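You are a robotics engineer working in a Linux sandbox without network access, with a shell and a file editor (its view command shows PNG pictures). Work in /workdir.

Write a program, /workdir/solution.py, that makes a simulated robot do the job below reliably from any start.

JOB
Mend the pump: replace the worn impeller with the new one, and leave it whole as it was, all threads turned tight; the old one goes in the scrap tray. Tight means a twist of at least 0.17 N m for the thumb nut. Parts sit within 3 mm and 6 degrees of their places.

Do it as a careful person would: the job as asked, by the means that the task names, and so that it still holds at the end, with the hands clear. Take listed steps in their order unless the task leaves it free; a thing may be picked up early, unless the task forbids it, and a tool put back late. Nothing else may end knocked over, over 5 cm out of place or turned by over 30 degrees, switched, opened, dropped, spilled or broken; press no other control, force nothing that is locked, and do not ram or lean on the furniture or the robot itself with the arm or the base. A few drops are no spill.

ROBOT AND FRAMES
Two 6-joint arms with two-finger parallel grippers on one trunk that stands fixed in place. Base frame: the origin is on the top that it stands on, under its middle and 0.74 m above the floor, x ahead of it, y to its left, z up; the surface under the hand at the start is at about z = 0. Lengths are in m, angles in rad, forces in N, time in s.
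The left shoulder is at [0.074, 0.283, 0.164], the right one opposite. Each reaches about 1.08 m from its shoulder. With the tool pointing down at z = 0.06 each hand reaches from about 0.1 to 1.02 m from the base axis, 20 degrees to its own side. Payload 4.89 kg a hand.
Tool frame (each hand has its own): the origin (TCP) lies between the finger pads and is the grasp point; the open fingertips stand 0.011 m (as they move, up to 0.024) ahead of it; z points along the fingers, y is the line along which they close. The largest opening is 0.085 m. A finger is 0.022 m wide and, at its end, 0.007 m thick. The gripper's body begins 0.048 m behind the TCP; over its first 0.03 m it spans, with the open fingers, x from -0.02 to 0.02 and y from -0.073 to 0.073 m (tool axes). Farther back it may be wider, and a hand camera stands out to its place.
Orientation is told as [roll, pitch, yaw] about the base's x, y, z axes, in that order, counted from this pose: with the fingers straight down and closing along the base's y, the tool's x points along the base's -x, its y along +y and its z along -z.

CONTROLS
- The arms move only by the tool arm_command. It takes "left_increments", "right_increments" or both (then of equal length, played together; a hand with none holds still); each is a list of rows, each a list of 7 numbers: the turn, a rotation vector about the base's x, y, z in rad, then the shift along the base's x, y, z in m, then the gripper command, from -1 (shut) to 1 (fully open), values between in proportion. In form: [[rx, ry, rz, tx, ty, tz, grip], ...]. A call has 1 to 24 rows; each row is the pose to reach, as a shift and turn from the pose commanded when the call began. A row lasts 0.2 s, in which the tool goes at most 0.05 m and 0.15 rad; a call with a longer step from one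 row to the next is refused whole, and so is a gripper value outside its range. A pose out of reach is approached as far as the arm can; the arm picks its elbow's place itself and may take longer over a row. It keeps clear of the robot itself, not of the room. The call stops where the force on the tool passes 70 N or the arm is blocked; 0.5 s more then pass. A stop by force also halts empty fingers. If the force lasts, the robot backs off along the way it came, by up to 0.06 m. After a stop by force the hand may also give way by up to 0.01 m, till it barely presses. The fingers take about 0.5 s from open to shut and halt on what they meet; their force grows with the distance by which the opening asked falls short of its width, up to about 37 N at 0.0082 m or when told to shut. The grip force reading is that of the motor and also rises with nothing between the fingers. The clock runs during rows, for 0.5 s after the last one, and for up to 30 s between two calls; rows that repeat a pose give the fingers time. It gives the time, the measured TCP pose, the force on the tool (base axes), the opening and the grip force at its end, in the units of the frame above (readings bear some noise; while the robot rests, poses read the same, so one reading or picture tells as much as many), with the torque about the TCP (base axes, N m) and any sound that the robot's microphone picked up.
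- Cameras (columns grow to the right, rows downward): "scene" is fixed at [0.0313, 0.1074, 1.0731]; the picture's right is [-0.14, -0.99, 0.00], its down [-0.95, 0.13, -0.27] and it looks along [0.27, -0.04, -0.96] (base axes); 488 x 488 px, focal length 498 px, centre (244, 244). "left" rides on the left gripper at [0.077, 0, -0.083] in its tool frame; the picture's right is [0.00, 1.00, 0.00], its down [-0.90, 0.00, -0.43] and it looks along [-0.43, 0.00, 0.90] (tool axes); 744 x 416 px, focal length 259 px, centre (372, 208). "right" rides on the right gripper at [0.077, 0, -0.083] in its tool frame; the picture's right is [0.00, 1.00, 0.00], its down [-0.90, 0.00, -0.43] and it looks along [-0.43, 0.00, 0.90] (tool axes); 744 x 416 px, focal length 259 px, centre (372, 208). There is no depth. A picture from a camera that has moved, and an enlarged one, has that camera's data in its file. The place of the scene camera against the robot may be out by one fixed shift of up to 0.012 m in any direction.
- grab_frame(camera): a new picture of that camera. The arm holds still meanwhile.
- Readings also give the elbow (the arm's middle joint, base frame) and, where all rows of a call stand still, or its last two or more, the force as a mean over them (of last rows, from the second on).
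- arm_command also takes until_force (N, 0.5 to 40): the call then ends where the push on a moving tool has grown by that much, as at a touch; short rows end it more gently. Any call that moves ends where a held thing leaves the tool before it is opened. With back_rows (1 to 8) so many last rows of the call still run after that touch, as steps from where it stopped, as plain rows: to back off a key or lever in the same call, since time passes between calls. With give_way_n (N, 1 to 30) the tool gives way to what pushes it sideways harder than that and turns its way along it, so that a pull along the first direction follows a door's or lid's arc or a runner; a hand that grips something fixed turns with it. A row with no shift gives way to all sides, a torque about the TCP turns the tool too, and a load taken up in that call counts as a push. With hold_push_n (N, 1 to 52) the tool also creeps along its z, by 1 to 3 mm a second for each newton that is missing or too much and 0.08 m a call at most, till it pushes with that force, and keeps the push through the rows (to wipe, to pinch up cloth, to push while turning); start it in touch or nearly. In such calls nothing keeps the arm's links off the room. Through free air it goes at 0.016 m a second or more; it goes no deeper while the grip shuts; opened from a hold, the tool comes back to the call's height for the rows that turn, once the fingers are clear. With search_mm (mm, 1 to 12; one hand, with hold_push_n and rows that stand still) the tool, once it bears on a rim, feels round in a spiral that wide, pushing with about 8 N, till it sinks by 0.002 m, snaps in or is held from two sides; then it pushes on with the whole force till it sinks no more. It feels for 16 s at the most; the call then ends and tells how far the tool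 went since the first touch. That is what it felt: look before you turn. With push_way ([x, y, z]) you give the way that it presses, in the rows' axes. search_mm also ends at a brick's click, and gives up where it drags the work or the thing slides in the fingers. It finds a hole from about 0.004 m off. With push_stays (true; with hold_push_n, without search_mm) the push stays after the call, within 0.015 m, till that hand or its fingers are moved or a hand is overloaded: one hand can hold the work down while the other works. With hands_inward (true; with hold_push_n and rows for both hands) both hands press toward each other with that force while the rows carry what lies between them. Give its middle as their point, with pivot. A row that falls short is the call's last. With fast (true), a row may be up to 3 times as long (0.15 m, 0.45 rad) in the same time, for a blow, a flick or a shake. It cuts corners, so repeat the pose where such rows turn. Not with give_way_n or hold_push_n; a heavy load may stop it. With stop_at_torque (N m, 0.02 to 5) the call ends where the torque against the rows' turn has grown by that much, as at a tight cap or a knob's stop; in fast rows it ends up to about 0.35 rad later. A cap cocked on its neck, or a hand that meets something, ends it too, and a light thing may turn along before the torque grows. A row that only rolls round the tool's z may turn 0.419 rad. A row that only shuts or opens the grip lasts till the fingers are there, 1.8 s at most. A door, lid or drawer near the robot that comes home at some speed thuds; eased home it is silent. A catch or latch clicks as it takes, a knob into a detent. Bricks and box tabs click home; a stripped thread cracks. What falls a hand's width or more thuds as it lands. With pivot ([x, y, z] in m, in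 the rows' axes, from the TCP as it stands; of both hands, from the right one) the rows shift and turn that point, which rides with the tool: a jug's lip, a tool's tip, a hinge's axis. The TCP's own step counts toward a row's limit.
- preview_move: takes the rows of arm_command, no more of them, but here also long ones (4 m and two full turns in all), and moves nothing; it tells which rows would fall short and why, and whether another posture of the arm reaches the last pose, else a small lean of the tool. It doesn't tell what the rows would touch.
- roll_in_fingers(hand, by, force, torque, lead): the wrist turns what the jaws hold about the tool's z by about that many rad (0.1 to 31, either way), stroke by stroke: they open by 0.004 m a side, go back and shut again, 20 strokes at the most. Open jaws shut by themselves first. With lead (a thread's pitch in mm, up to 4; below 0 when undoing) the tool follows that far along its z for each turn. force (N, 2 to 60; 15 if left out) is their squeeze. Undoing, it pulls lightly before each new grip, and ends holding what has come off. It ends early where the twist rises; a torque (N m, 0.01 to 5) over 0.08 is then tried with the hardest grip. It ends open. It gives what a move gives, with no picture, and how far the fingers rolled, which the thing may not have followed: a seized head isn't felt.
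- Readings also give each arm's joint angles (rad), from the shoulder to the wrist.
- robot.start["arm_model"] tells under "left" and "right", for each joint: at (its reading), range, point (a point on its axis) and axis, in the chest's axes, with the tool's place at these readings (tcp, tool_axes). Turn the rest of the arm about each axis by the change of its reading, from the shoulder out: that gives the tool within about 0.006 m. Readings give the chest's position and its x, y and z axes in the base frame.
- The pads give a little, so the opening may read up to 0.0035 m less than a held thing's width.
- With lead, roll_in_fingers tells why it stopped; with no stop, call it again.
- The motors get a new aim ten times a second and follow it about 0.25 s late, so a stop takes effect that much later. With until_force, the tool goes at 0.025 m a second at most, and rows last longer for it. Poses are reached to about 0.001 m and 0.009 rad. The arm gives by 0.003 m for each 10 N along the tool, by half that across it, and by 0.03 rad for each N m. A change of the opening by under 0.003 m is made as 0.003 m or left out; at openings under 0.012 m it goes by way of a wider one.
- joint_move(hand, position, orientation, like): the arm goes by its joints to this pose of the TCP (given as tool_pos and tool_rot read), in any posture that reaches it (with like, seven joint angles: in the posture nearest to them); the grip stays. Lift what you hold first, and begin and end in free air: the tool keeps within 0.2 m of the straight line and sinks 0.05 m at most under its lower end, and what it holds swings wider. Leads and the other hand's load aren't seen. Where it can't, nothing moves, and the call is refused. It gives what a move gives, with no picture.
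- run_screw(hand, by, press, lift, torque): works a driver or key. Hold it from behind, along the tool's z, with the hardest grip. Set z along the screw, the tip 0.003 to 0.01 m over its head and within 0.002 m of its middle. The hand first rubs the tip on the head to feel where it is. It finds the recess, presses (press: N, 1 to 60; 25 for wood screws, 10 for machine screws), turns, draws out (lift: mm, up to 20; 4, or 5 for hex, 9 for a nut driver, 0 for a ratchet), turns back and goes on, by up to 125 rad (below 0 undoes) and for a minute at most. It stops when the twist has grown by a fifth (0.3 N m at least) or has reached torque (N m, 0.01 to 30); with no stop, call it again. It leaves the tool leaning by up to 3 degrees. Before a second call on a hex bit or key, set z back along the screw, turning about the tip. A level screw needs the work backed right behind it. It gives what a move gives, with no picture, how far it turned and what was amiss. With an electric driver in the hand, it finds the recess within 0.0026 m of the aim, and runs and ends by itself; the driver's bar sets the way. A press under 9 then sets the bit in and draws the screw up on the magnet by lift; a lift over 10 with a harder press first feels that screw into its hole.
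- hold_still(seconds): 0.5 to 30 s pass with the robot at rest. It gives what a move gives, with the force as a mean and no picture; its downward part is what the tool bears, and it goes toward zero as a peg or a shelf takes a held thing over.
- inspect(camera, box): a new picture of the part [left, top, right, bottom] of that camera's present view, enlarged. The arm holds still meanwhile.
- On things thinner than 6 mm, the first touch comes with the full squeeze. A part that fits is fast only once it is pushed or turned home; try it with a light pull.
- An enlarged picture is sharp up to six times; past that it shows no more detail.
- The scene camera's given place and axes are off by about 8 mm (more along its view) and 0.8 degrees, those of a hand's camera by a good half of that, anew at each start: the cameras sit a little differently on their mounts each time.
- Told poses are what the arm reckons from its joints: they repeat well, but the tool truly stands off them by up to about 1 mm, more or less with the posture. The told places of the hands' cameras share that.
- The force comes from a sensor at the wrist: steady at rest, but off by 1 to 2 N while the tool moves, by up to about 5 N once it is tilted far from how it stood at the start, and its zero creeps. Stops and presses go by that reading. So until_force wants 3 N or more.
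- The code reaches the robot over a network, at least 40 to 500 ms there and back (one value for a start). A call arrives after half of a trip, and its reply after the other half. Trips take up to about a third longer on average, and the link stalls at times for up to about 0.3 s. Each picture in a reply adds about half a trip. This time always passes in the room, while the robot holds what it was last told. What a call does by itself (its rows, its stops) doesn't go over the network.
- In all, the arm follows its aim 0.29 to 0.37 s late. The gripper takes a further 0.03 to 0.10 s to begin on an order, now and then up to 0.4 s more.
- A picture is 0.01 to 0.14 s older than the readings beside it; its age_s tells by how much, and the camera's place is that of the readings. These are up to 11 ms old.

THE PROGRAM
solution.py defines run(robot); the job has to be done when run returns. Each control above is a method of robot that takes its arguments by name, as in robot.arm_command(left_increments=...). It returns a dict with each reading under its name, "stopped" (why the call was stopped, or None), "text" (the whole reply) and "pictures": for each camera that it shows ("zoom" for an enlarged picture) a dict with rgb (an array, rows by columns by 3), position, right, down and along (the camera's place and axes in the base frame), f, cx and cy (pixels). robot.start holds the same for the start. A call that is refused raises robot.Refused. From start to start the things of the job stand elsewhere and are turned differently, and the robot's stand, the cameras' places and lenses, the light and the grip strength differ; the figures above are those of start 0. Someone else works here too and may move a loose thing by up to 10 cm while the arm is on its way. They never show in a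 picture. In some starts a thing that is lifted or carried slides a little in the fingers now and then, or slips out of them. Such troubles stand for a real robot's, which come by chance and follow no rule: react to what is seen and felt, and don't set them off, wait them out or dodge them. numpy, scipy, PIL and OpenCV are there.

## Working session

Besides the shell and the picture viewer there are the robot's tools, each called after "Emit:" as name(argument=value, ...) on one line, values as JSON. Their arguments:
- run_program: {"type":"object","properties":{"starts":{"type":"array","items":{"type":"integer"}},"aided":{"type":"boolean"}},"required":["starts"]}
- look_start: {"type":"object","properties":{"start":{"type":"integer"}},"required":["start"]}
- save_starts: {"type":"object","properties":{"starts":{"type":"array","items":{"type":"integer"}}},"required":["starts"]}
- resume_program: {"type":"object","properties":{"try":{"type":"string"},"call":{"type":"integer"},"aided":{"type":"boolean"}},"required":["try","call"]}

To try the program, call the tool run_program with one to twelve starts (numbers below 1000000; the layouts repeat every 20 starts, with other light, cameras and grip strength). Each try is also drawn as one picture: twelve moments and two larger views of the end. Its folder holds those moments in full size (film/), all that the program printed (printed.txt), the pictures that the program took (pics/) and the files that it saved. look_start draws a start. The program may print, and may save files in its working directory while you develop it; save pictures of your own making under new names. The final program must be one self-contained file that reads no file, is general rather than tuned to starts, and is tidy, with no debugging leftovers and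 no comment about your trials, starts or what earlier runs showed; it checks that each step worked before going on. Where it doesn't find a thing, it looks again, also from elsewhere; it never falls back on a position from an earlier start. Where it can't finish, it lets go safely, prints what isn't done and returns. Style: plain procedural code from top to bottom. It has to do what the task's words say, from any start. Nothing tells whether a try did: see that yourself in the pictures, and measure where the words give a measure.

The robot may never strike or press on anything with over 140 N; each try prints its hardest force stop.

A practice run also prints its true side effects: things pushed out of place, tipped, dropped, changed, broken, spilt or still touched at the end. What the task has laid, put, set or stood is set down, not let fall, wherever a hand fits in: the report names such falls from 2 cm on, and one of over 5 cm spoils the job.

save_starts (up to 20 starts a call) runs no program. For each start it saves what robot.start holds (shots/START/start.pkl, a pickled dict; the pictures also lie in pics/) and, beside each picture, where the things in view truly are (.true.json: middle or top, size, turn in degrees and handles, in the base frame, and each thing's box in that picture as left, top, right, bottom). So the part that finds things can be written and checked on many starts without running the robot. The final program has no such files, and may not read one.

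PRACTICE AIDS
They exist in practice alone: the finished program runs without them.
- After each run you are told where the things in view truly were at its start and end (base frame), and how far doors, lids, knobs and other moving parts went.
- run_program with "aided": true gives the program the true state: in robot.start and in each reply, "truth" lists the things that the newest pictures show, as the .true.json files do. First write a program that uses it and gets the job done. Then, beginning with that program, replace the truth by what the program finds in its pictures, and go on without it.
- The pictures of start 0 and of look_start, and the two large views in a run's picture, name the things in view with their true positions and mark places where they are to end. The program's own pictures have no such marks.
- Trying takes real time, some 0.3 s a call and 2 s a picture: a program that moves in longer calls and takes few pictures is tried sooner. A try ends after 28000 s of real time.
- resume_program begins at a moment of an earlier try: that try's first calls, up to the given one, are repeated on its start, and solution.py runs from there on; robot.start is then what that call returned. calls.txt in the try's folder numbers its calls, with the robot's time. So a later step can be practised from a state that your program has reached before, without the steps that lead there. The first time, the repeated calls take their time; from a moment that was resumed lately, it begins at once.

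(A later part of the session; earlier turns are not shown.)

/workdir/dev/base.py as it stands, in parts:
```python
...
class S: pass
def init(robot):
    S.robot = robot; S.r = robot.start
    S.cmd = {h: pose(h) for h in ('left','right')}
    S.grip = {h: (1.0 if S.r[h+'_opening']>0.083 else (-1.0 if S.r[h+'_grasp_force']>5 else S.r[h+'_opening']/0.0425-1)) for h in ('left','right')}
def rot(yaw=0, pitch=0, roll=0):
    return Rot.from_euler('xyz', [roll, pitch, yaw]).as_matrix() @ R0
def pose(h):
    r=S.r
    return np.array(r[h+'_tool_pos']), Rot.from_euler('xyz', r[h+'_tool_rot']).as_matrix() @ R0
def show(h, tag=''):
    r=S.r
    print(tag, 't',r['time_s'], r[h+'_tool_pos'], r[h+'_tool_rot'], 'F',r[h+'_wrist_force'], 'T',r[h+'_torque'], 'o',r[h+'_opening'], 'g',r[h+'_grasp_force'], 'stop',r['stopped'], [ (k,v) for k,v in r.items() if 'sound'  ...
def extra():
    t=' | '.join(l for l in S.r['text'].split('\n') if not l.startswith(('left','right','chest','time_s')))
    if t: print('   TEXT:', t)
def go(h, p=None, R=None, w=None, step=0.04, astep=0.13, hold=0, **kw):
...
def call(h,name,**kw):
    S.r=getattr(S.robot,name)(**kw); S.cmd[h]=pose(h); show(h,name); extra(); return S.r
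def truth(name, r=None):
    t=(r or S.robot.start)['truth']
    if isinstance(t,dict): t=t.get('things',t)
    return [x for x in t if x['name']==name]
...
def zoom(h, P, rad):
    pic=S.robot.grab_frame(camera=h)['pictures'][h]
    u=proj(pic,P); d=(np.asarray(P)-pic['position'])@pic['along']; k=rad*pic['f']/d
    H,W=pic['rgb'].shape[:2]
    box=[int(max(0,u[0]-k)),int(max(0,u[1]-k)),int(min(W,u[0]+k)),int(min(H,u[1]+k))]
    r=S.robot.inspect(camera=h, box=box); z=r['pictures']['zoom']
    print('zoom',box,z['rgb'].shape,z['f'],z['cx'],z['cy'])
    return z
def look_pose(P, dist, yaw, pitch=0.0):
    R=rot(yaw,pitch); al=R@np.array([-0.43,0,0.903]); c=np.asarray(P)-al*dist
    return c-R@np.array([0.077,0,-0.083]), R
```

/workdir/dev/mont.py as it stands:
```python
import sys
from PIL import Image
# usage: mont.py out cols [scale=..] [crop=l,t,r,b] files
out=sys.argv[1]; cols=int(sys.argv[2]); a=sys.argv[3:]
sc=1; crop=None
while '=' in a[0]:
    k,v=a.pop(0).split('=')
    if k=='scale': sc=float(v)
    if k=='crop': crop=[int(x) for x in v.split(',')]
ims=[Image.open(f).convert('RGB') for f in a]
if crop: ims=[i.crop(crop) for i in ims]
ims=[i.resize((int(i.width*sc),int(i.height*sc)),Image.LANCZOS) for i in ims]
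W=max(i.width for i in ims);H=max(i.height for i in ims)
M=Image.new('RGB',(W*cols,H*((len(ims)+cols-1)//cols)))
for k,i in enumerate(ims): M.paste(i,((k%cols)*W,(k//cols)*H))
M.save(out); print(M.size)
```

View /workdir/pics/a.png

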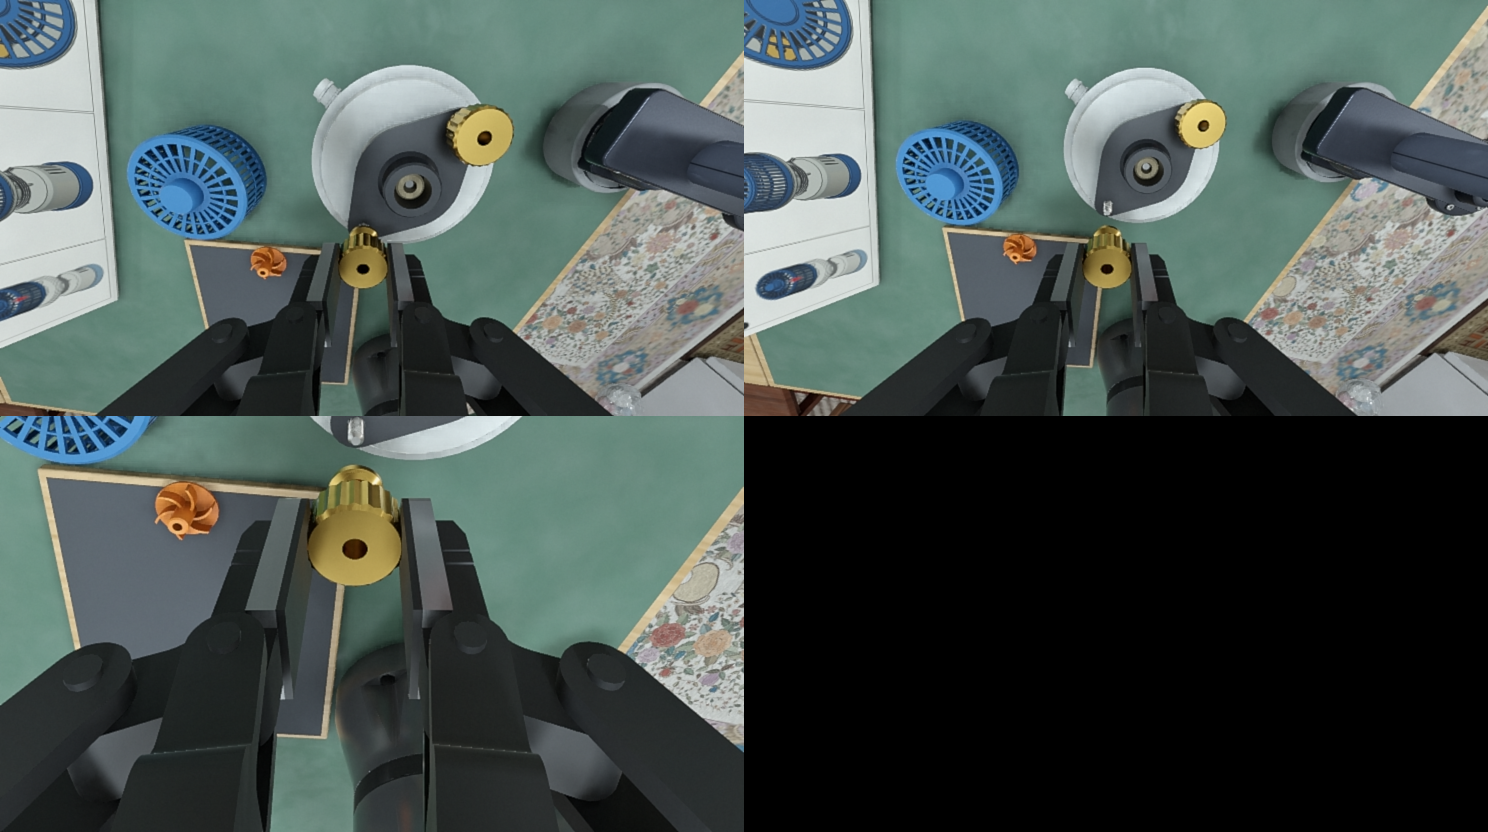

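```bash
cd /workdir; cat >> dev/base.py <<'EOF'
def tr(*names):
    t=S.robot.grab_frame(camera='scene')['truth']
    out=[x for x in t if x['name'] in names]
    print('   TRUE',[(x['name'][:9],x['centre'],x['yaw'],x['tilt']) for x in out]); return out
def touch(h,z,f=4):
    p=S.cmd[h][0]; go(h,[p[0],p[1],z],step=0.002,until_force=f); show(h,'touch')
EOF
cat > dev/e6.py <<'EOF'
def run(robot):
    init(robot)
    h='left'
    go(h,[0.222,0.10,0.26],rot(0.0))
    go(h,[0.36,0.04,0.26]); go(h,[0.36,0.04,0.06]); touch(h,0.03); go(h,w=0.04,hold=2); go(h,[0.36,0.04,0.26]); tr('thumb nut')
    n=[0.1948,0.033]
    go(h,[n[0],n[1],0.25],rot(-1.57),w=0.04)
    go(h,[n[0],n[1],0.194],hold=2);show(h)
    for i in range(3):
        r=call(h,'roll_in_fingers',hand=h,by=-31,force=20,lead=-1.0); tr('thumb nut','pump cover')
        if r['left_opening']<0.026: break
    S.grip[h]=-1
    go(h,S.cmd[h][0]+[0,0,0.02],step=0.005); go(h,[n[0],n[1],0.26],rot(0.0))
    go(h,[0.36,-0.04,0.26]); go(h,[0.36,-0.04,0.06]); touch(h,0.03); go(h,w=0.04,hold=2); go(h,[0.36,-0.04,0.26]); t=tr('thumb nut','pump cover')
    c=np.array([x for x in t if x['name']=='pump cover'][0]['centre']); yaw=np.radians([x for x in t if x['name']=='pump cover'][0]['yaw'])
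    p,R=look_pose(c,0.15,-0.4); go(h,[p[0],p[1],0.26],R,w=0.05); go(h,p); zoom(h,c,0.05)
    go(h,[c[0],c[1],0.24],rot(yaw)); go(h,[c[0],c[1],0.180],hold=2); show(h)
    go(h,w=0,hold=3); show(h,'grip')
    for i in range(5):
        go(h,S.cmd[h][0]+[0,0,0.003],hold=2); show(h,'up'); extra()
    go(h,S.cmd[h][0]+[0,0,0.02]); robot.grab_frame(camera=h); tr('pump cover','worn impeller')
EOF
cat dev/base.py dev/e6.py > solution.py; cat runs/006_start0/calls.txt | tail -4
```

```text
40 261.7 s arm_command
41 262.1 s grab_frame
42 262.7 s grab_frame
43 263.4 s inspect
```

Emit:
resume_program(try="runs/006_start0", call=40, aided=true)

```text
start 0: the program ran to its end; ended at 524 s after 38 calls; force stops 0; side effects: cp cover is still touched; picture: runs/007_start0/film.png
truly, at the start (base frame, m): roof cooler pump middle [0.213, 0.062, 0.083], turned -113.0 degrees; new impeller middle [0.296, 0.264, 0.021], turned -8.0 degrees; pump cover middle [0.207, 0.064, 0.159], turned -113.0 degrees; thumb nut middle [0.221, 0.098, 0.167], turned -113.0 degrees; thumb nut middle [0.194, 0.031, 0.167], turned -113.0 degrees; pump strainer middle [0.207, 0.064, 0.167], turned -113.0 degrees; scrap top [0.257, -0.187, 0.004], turned -104.0 degrees; pump leaflet middle [0.577, 0.187, 0.133], turned -91.0 degrees
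truly, at the end (base frame, m): roof cooler pump middle [0.214, 0.063, 0.083], turned -113.0 degrees; pump cover middle [0.208, 0.065, 0.194], turned -113.0 degrees; thumb nut middle [0.359, 0.039, 0.013], turned -14.0 degrees; thumb nut middle [0.36, -0.04, 0.013], turned -15.0 degrees; pump strainer middle [0.37, 0.17, 0.036], turned -109.0 degrees; worn impeller middle [0.208, 0.066, 0.149], turned -113.0 degrees; scrap top [0.257, -0.187, 0.004], turned -104.0 degrees; scrap tray middle [0.257, -0.187, 0.011], turned -104.0 degrees; teapot crown middle [0.1, -0.19, 0.018], turned -84.0 degrees; spares board middle [0.263, 0.379, 0.01], turned -78.0 degrees; pump leaflet middle [0.577, 0.187, 0.133], turned -91.0 degrees
0344 g 0.1 stop None []
   TEXT: fingers rolled: -15.9 | strokes: 7
   TRUE [('pump cove', [0.208, 0.066, 0.159], -112.0, 0), ('thumb nut', [0.359, 0.039, 0.013], -14.0, 0), ('thumb nut', [0.194, 0.033, 0.169], 84.0, 0)]
roll_in_fingers t 421.9 [0.1943, 0.0318, 0.1975] [0.005, -0.01, 1.752] F [-0.4, -0.7, 0.7] T [0.06, -0.05, -0.01] o 0.0344 g 0.0 stop None []
   TEXT: fingers rolled: -12.566 | strokes: 5
   TRUE [('pump cove', [0.208, 0.066, 0.159], -113.0, 0), ('thumb nut', [0.359, 0.039, 0.013], -14.0, 0), ('thumb nut', [0.194, 0.032, 0.171], 85.0, 0)]
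roll_in_fingers t 481.8 [0.1944, 0.0319, 0.2043] [0.014, -0.004, 1.74] F [0.5, -0.8, -0.1] T [0.1, 0.06, -0.02] o 0.0221 g 36.5 stop it has come off its thread and is still held []
   TEXT: fingers rolled: -12.566 | strokes: 5 | stopped: it has come off its thread and is still held
   TRUE [('pump cove', [0.208, 0.065, 0.159], -113.0, 0), ('thumb nut', [0.359, 0.039, 0.013], -14.0, 0), ('thumb nut', [0.194, 0.032, 0.177], 84.0, 1)]
touch t 495.7 [0.3601, -0.0401, 0.04] [0.003, 0.0, 0.002] F [0.0, -1.6, 1.1] T [0.22, -0.01, -0.01] o 0.0221 g 36.8 stop stopped in row 12 (left hand): the force on the tool changed by as much as was asked; the commanded pose now lies on the row's line, as far along as the tool got []
   TRUE [('pump cove', [0.208, 0.065, 0.159], -113.0, 0), ('thumb nut', [0.359, 0.039, 0.013], -14.0, 0), ('thumb nut', [0.36, -0.04, 0.013], -15.0, 0)]
zoom [285, 124, 456, 295] (416, 744, 3) 631.0 375.6 204.4
 t 511.1 [0.2084, 0.0654, 0.18] [0.0, 0.005, -1.967] F [0.0, -1.0, 0.6] T [0.12, -0.01, -0.01] o 0.0504 g 0.1 stop None []
grip t 513.1 [0.2083, 0.0654, 0.1801] [0.0, 0.005, -1.967] F [-0.2, -0.6, 0.7] T [0.08, -0.04, -0.01] o 0.028 g 37.0 stop None []
up t 514.8 [0.2083, 0.0647, 0.1829] [-0.002, 0.005, -1.967] F [0.2, 0.7, 0.3] T [0.07, -0.04, -0.01] o 0.028 g 36.8 stop None []
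up t 516.5 [0.2081, 0.0647, 0.1861] [-0.002, 0.005, -1.967] F [0.0, -0.8, -0.4] T [0.1, -0.01, -0.03] o 0.028 g 36.5 stop None []
up t 518.2 [0.2084, 0.0647, 0.1888] [-0.002, 0.005, -1.967] F [0.1, -1.1, -0.2] T [0.15, 0.0, -0.03] o 0.028 g 36.8 stop None []
up t 519.9 [0.2081, 0.0649, 0.1919] [0.0, 0.005, -1.967] F [-0.6, -0.8, -0.1] T [0.09, -0.11, -0.02] o 0.028 g 36.7 stop None []
up t 521.6 [0.2082, 0.0647, 0.1948] [0.0, 0.005, -1.967] F [-0.8, -1.1, 0.0] T [0.15, -0.13, -0.02] o 0.028 g 36.7 stop None []
   TRUE [('pump cove', [0.208, 0.065, 0.194], -113.0, 0), ('worn impe', [0.208, 0.066, 0.149], -113.0, 0)]
```

```bash
cd /workdir; cat runs/007_start0/printed.txt
```

```text
touch t 273.1 [0.36, 0.0396, 0.0415] [0.0, 0.005, 0.003] F [-1.0, 0.3, 2.0] T [-0.05, -0.12, 0.0] o 0.0221 g 36.6 stop stopped in row 12 (left hand): the force on the tool changed by as much as was asked; the commanded pose now lies on the row's line, as far along as the tool got []
   TRUE [('thumb nut', [0.359, 0.039, 0.013], -14.0, 0), ('thumb nut', [0.195, 0.033, 0.167], -112.0, 0)]
 t 283.6 [0.1954, 0.033, 0.1939] [0.0, -0.002, -1.569] F [-0.3, -0.4, 1.5] T [0.05, -0.04, 0.01] o 0.0403 g 0.1 stop None []
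roll_in_fingers t 358.9 [0.1944, 0.0325, 0.1957] [-0.009, 0.0, 1.754] F [0.2, -0.5, 1.3] T [0.06, 0.04, -0.01] o 0.0344 g 0.1 stop None []
   TEXT: fingers rolled: -15.9 | strokes: 7
   TRUE [('pump cove', [0.208, 0.066, 0.159], -112.0, 0), ('thumb nut', [0.359, 0.039, 0.013], -14.0, 0), ('thumb nut', [0.194, 0.033, 0.169], 84.0, 0)]
roll_in_fingers t 421.9 [0.1943, 0.0318, 0.1975] [0.005, -0.01, 1.752] F [-0.4, -0.7, 0.7] T [0.06, -0.05, -0.01] o 0.0344 g 0.0 stop None []
   TEXT: fingers rolled: -12.566 | strokes: 5
   TRUE [('pump cove', [0.208, 0.066, 0.159], -113.0, 0), ('thumb nut', [0.359, 0.039, 0.013], -14.0, 0), ('thumb nut', [0.194, 0.032, 0.171], 85.0, 0)]
roll_in_fingers t 481.8 [0.1944, 0.0319, 0.2043] [0.014, -0.004, 1.74] F [0.5, -0.8, -0.1] T [0.1, 0.06, -0.02] o 0.0221 g 36.5 stop it has come off its thread and is still held []
   TEXT: fingers rolled: -12.566 | strokes: 5 | stopped: it has come off its thread and is still held
   TRUE [('pump cove', [0.208, 0.065, 0.159], -113.0, 0), ('thumb nut', [0.359, 0.039, 0.013], -14.0, 0), ('thumb nut', [0.194, 0.032, 0.177], 84.0, 1)]
touch t 495.7 [0.3601, -0.0401, 0.04] [0.003, 0.0, 0.002] F [0.0, -1.6, 1.1] T [0.22, -0.01, -0.01] o 0.0221 g 36.8 stop stopped in row 12 (left hand): the force on the tool changed by as much as was asked; the commanded pose now lies on the row's line, as far along as the tool got []
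   TRUE [('pump cove', [0.208, 0.065, 0.159], -113.0, 0), ('thumb nut', [0.359, 0.039, 0.013], -14.0, 0), ('thumb nut', [0.36, -0.04, 0.013], -15.0, 0)]
zoom [285, 124, 456, 295] (416, 744, 3) 631.0 375.6 204.4
 t 511.1 [0.2084, 0.0654, 0.18] [0.0, 0.005, -1.967] F [0.0, -1.0, 0.6] T [0.12, -0.01, -0.01] o 0.0504 g 0.1 stop None []
grip t 513.1 [0.2083, 0.0654, 0.1801] [0.0, 0.005, -1.967] F [-0.2, -0.6, 0.7] T [0.08, -0.04, -0.01] o 0.028 g 37.0 stop None []
up t 514.8 [0.2083, 0.0647, 0.1829] [-0.002, 0.005, -1.967] F [0.2, 0.7, 0.3] T [0.07, -0.04, -0.01] o 0.028 g 36.8 stop None []
up t 516.5 [0.2081, 0.0647, 0.1861] [-0.002, 0.005, -1.967] F [0.0, -0.8, -0.4] T [0.1, -0.01, -0.03] o 0.028 g 36.5 stop None []
up t 518.2 [0.2084, 0.0647, 0.1888] [-0.002, 0.005, -1.967] F [0.1, -1.1, -0.2] T [0.15, 0.0, -0.03] o 0.028 g 36.8 stop None []
up t 519.9 [0.2081, 0.0649, 0.1919] [0.0, 0.005, -1.967] F [-0.6, -0.8, -0.1] T [0.09, -0.11, -0.02] o 0.028 g 36.7 stop None []
up t 521.6 [0.2082, 0.0647, 0.1948] [0.0, 0.005, -1.967] F [-0.8, -1.1, 0.0] T [0.15, -0.13, -0.02] o 0.028 g 36.7 stop None []
   TRUE [('pump cove', [0.208, 0.065, 0.194], -113.0, 0), ('worn impe', [0.208, 0.066, 0.149], -113.0, 0)]
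```

```bash
cd /workdir; P=runs/007_start0/pics; python3 dev/mont.py pics/a.png 2 $(ls $P/*zoom.png) $(ls $P/*left.png | tail -1); ls -la --time-style=full-iso runs/007_start0 runs/006_start0 runs/005_start0 runs/004_start0 runs/003_start0| grep -E "calls|solution|printed"; ls -la --time-style=full-iso runs/007_start0/pics | grep png; ls -la --time-style=full-iso dev
```

```text
(1488, 416)
-rw-r--r-- 1 agent agent     334 1970-01-01 00:00:00.000000000 +0000 calls.txt
-rw-r--r-- 1 agent agent    2037 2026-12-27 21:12:06.613739462 +0000 printed.txt
-rw-r--r-- 1 agent agent    3527 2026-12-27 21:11:29.694938730 +0000 solution.py
-rw-r--r-- 1 agent agent     650 1970-01-01 00:00:00.000000000 +0000 calls.txt
-rw-r--r-- 1 agent agent    2917 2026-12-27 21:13:46.349734983 +0000 printed.txt
-rw-r--r-- 1 agent agent    3452 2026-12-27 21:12:54.406725078 +0000 solution.py
-rw-r--r-- 1 agent agent     822 1970-01-01 00:00:00.000000000 +0000 calls.txt
-rw-r--r-- 1 agent agent    1767 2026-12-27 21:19:41.809719020 +0000 printed.txt
-rw-r--r-- 1 agent agent    3456 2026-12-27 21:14:33.836851601 +0000 solution.py
-rw-r--r-- 1 agent agent     935 1970-01-01 00:00:00.000000000 +0000 calls.txt
-rw-r--r-- 1 agent agent     665 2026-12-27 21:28:45.313694612 +0000 printed.txt
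-rw-r--r-- 1 agent agent    3395 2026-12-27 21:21:59.371782969 +0000 solution.py
-rw-r--r-- 1 agent agent    1746 1970-01-01 00:00:00.000000000 +0000 calls.txt
-rw-r--r-- 1 agent agent    3130 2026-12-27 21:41:35.061660043 +0000 printed.txt
-rw-r--r-- 1 agent agent    4372 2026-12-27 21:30:10.301532761 +0000 solution.py
-rw-r--r-- 1 agent agent 371858 1970-01-01 00:00:00.000000000 +0000 067_scene.png
-rw-r--r-- 1 agent agent 378286 1970-01-01 00:00:00.000000000 +0000 072_scene.png
-rw-r--r-- 1 agent agent 378301 1970-01-01 00:00:00.000000000 +0000 075_scene.png
-rw-r--r-- 1 agent agent 378115 1970-01-01 00:00:00.000000000 +0000 078_scene.png
-rw-r--r-- 1 agent agent 373888 1970-01-01 00:00:00.000000000 +0000 086_scene.png
-rw-r--r-- 1 agent agent 389345 1970-01-01 00:00:00.000000000 +0000 089_left.png
-rw-r--r-- 1 agent agent 374032 1970-01-01 00:00:00.000000000 +0000 090_zoom.png
-rw-r--r-- 1 agent agent 406026 1970-01-01 00:00:00.000000000 +0000 100_left.png
-rw-r--r-- 1 agent agent 378349 1970-01-01 00:00:00.000000000 +0000 101_scene.png
total 40
drwxr-xr-x 2 agent agent 4096 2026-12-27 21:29:57.365691376 +0000 .
drwxr-xr-x 7 agent agent 4096 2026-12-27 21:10:02.873745019 +0000 ..
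-rw-r--r-- 1 agent agent 3120 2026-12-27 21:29:57.365691376 +0000 base.py
-rw-r--r-- 1 agent agent  856 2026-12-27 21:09:46.837745739 +0000 e1.py
-rw-r--r-- 1 agent agent  714 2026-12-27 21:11:11.246238765 +0000 e2.py
-rw-r--r-- 1 agent agent  639 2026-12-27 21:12:39.245737997 +0000 e3.py
-rw-r--r-- 1 agent agent  643 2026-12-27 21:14:20.673733442 +0000 e4.py
-rw-r--r-- 1 agent agent  582 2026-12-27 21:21:47.629713370 +0000 e5.py
-rw-r--r-- 1 agent agent 1252 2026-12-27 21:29:57.369691376 +0000 e6.py
-rw-r--r-- 1 agent agent  662 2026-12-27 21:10:47.381743021 +0000 mont.py
```

View /workdir/pics/a.png

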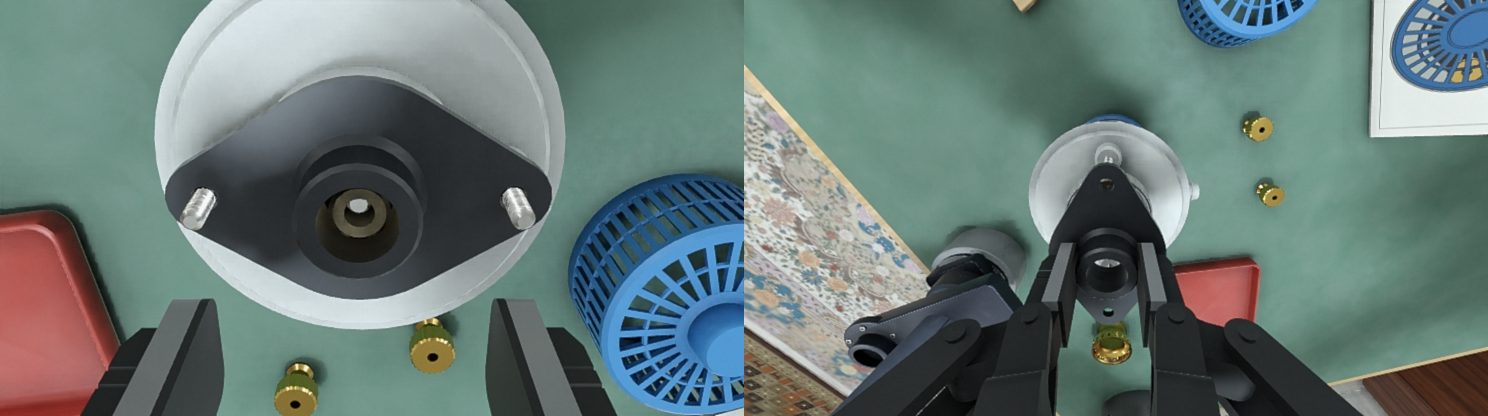

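```bash
cd /workdir; cat > dev/t1.py <<'EOF'
import pickle,json,numpy as np
from scipy.spatial.transform import Rotation as Rot
np.set_printoptions(precision=4,suppress=True)
R0=np.diag([-1.,1,-1])
def f(p,r,c):
    R=Rot.from_euler('xyz',r).as_matrix()@R0
    print(R.T@(np.array(c['position'])-p), R.T@c['along'], R.T@c['right'])
for i in range(5):
    s=pickle.load(open(f'shots/{i}/start.pkl','rb'))
    for h in('left','right'): f(s[h+'_tool_pos'],s[h+'_tool_rot'],s['pictures'][h])
print()
L=lambda p:json.load(open(p))
f([0.2997, 0.2644, 0.0917],[0,0.002,0],L('runs/002_start0/pics/009_left.json'))
f([0.2071,0.0731,0.2848],[0.002,0.002,-1.567],L('runs/002_start0/pics/016_left.json'))
f([0.2067, 0.0602, 0.2306],[-0.002, 0.0, -1.569],L('runs/004_start0/pics/031_left.json'))
f([0.1788, 0.0761, 0.224],[-0.005, -0.501, -0.4],L('runs/004_start0/pics/034_left.json'))
f([0.2378, 0.0511, 0.2421],[-0.005, 0.442, -0.405],L('runs/004_start0/pics/038_left.json'))
f([0.2221, 0.1001, 0.2054],[0.016, -0.012, 1.895],L('runs/006_start0/pics/057_left.json'))
print(L('runs/004_start0/pics/031_left.json'),L('runs/004_start0/pics/032_zoom.json'))
EOF
python3 dev/t1.py
```

```text
[ 0.0773  0.0011 -0.0838] [-0.4292 -0.0005  0.9032] [0.0002 1.     0.0007]
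[ 0.0762  0.0008 -0.083 ] [-0.43   -0.0005  0.9028] [-0.0003  1.      0.0004]
[ 0.0772 -0.0011 -0.0838] [-0.4314 -0.0014  0.9021] [-0.0016  1.      0.0007]
[ 0.0781 -0.0002 -0.0834] [-0.4301  0.0001  0.9028] [ 0.      1.     -0.0001]
[ 0.0764  0.0012 -0.0836] [-0.4315 -0.0017  0.9021] [-0.0017  1.      0.0009]
[ 0.0758 -0.0002 -0.0832] [-0.4304 -0.0007  0.9027] [-0.0003  1.      0.0006]
[ 0.077  -0.0011 -0.0837] [-0.4298 -0.0003  0.903 ] [0.0008 1.     0.0007]
[ 0.0777  0.     -0.0831] [-0.4303 -0.0009  0.9027] [-0.0009  1.      0.0006]
[ 0.078   0.0003 -0.0838] [-0.4307 -0.0013  0.9025] [-0.0005  1.      0.0011]
[ 0.0772  0.001  -0.0833] [-0.4309 -0.0014  0.9024] [0.0003 1.     0.0017]

[ 0.0775  0.0007 -0.0833] [-0.4312 -0.0009  0.9022] [-0.0003  1.      0.0009]
[ 0.078  -0.0005 -0.0833] [-0.4324 -0.0017  0.9017] [-0.0011  1.      0.0014]
[ 0.0777 -0.0007 -0.0839] [-0.4314 -0.0004  0.9021] [-0.0011  1.     -0.0001]
[ 0.0773  0.0008 -0.0842] [-0.4292 -0.0012  0.9032] [-0.0014  1.      0.0006]
[ 0.0779  0.0006 -0.0834] [-0.4307 -0.0008  0.9025] [-0.0004  1.      0.0008]
[ 0.0756 -0.0001 -0.0838] [-0.4311  0.0009  0.9023] [ 0.0006  1.     -0.0006]
{'position': [0.206, 0.1379, 0.3145], 'right': [1.0, 0.0007, -0.0019], 'down': [0.0015, -0.9021, 0.4314], 'along': [-0.0014, -0.4314, -0.9021], 'f': 259.4, 'cx': 372.0, 'cy': 208.0, 'age_s': 0.04} {'position': [0.206, 0.138, 0.3145], 'right': [1.0, 0.0008, -0.0019], 'down': [0.0015, -0.9021, 0.4314], 'along': [-0.0014, -0.4314, -0.9021], 'f': 596.2, 'cx': 369.7, 'cy': 209.1, 'age_s': 0.03}
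```

```bash
cd /workdir; cat >> dev/base.py <<'EOF'
import pickle,time
def phi(h,p):
    s=1 if h=='left' else -1
    d=np.array(p[:2])-[0.06,0.42*s]; return np.arctan2(d[1],d[0])+s*np.arcsin(min(1,0.1333/np.hypot(*d)))
def yawof(h):
    q=S.r[h+'_joint angles']; y=S.r[h+'_tool_rot'][2]; g=(q[6]-q[0]) if h=='left' else (q[0]-q[6])
    R=S.cmd[h][1]@R0; y=np.arctan2(R[1,0],R[0,0])
    return y+2*np.pi*np.round((g-y)/(2*np.pi))
def fly(h,p,yaw=None,w=None,step=0.045,hold=0,**kw):
    p0,Ra=S.cmd[h]; y0=yawof(h); p=np.array(p,float); yaw=y0 if yaw is None else yaw
    if w is not None: S.grip[h] = float(np.clip(w/0.0425-1, -1, 1))
    d=np.linalg.norm(p-p0)
    n=max(1,int(np.ceil(max(d/step,abs(yaw-y0)/(0.14 if d>1e-6 else 0.41)))))
    way=[(p0+(p-p0)*i/n, rot(y0+(yaw-y0)*i/n)) for i in range(1,n+1)]
    way+=way[-1:]*hold
    while way:
        part,way=way[:24],way[24:]; p0,Ra=S.cmd[h]
        rows=[list(Rot.from_matrix(R@Ra.T).as_rotvec())+list(q-p0)+[S.grip[h]] for q,R in part]
        S.r=S.robot.arm_command(**{h+'_increments':rows},**kw); S.cmd[h]=part[-1]
        if S.r['stopped']:
            S.cmd[h]=pose(h); show(h,'STOP'); return
    if np.linalg.norm(pose(h)[0]-p)>0.004: show(h,'SHORT'); extra()
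LOG=[]
def snap(h,tag,box=None):
    r=S.robot.grab_frame(camera=h) if box is None else S.robot.inspect(camera=h,box=box)
    pic=list(r['pictures'].values())[0]
    LOG.append(dict(tag=tag,pic=pic,truth=r.get('truth'),read={k:v for k,v in S.r.items() if k not in('pictures','text','truth')},hand=h))
    return r
def dump():
    pickle.dump(LOG,open('log.pkl','wb'))
EOF
cat > dev/eA.py <<'EOF'
def run(robot):
    init(robot)
    st=np.array(truth('pump strainer')[0]['centre']); imp=np.array(truth('new impeller')[0]['centre']); tray=np.array(truth('scrap')[0]['top'])
    h,o=('left','right') if imp[1]>0 else ('right','left'); s=1 if h=='left' else -1
    fly(o,[0.45,-0.52*s,0.50]); 
    fly(h,[0.45,0.50*s,0.50]); snap('scene','scene'); snap(h,'survey'); snap(o,'survey_o')
    fly(h,[st[0],st[1],0.45],phi(h,st)-1.4); snap(h,'survey')
    fly(h,[st[0],st[1],0.45],phi(h,st)+1.4); snap(h,'survey')
    fly(h,[st[0],st[1],0.27],phi(h,st)+2.6)
    for a in (2.6,0.5,-1.6):
        fly(h,S.cmd[h][0],phi(h,st)+a); snap(h,'cal')
    fly(h,[st[0],st[1],0.225],phi(h,st)-2.6)
    for a in (-2.6,-0.5,1.6):
        fly(h,S.cmd[h][0],phi(h,st)+a); snap(h,'cal')
    fly(h,[st[0],st[1],0.214],w=0.045)
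    fly(h,S.cmd[h][0],w=0,hold=1); show(h,'grip')
    for i in range(12):
        fly(h,S.cmd[h][0]+[0,0,0.0015]); print('up',S.r[h+'_tool_pos'],S.r[h+'_wrist_force'],S.r.get('heard'))
        if S.r.get('heard'): break
    r=snap('scene','pulled'); print([(x['name'],x['centre']) for x in r['truth'] if x['name'] in('roof cooler pump','pump strainer')])
    fly(h,S.cmd[h][0]+[0,0,0.02]); snap(h,'held')
    fly(h,[st[0],st[1],0.222])
    for i in range(12):
        fly(h,S.cmd[h][0]-[0,0,0.0015]); print('dn',S.r[h+'_tool_pos'],S.r[h+'_wrist_force'],S.r.get('heard'))
        if S.r.get('heard') or S.r[h+'_wrist_force'][2]>40: break
    fly(h,[st[0],st[1],0.214],w=0.05,hold=1); fly(h,[st[0],st[1],0.30])
    fly(h,[imp[0],imp[1],0.30],phi(h,imp)); snap(h,'imp_high')
    fly(h,[imp[0],imp[1],0.09],w=0.04); snap(h,'imp'); snap(h,'impz',[312,140,432,260])
    fly(h,S.cmd[h][0],phi(h,imp)+1.6); snap(h,'impz',[312,140,432,260])
    fly(h,[imp[0],imp[1],0.32]);
    fly(h,[st[0],st[1],0.32],phi(h,st)); fly(h,[tray[0],tray[1],0.32],phi(h,tray)); snap(h,'tray')
    dump()
EOF
cat dev/base.py dev/eA.py > solution.py
```

```text
(no output)
```

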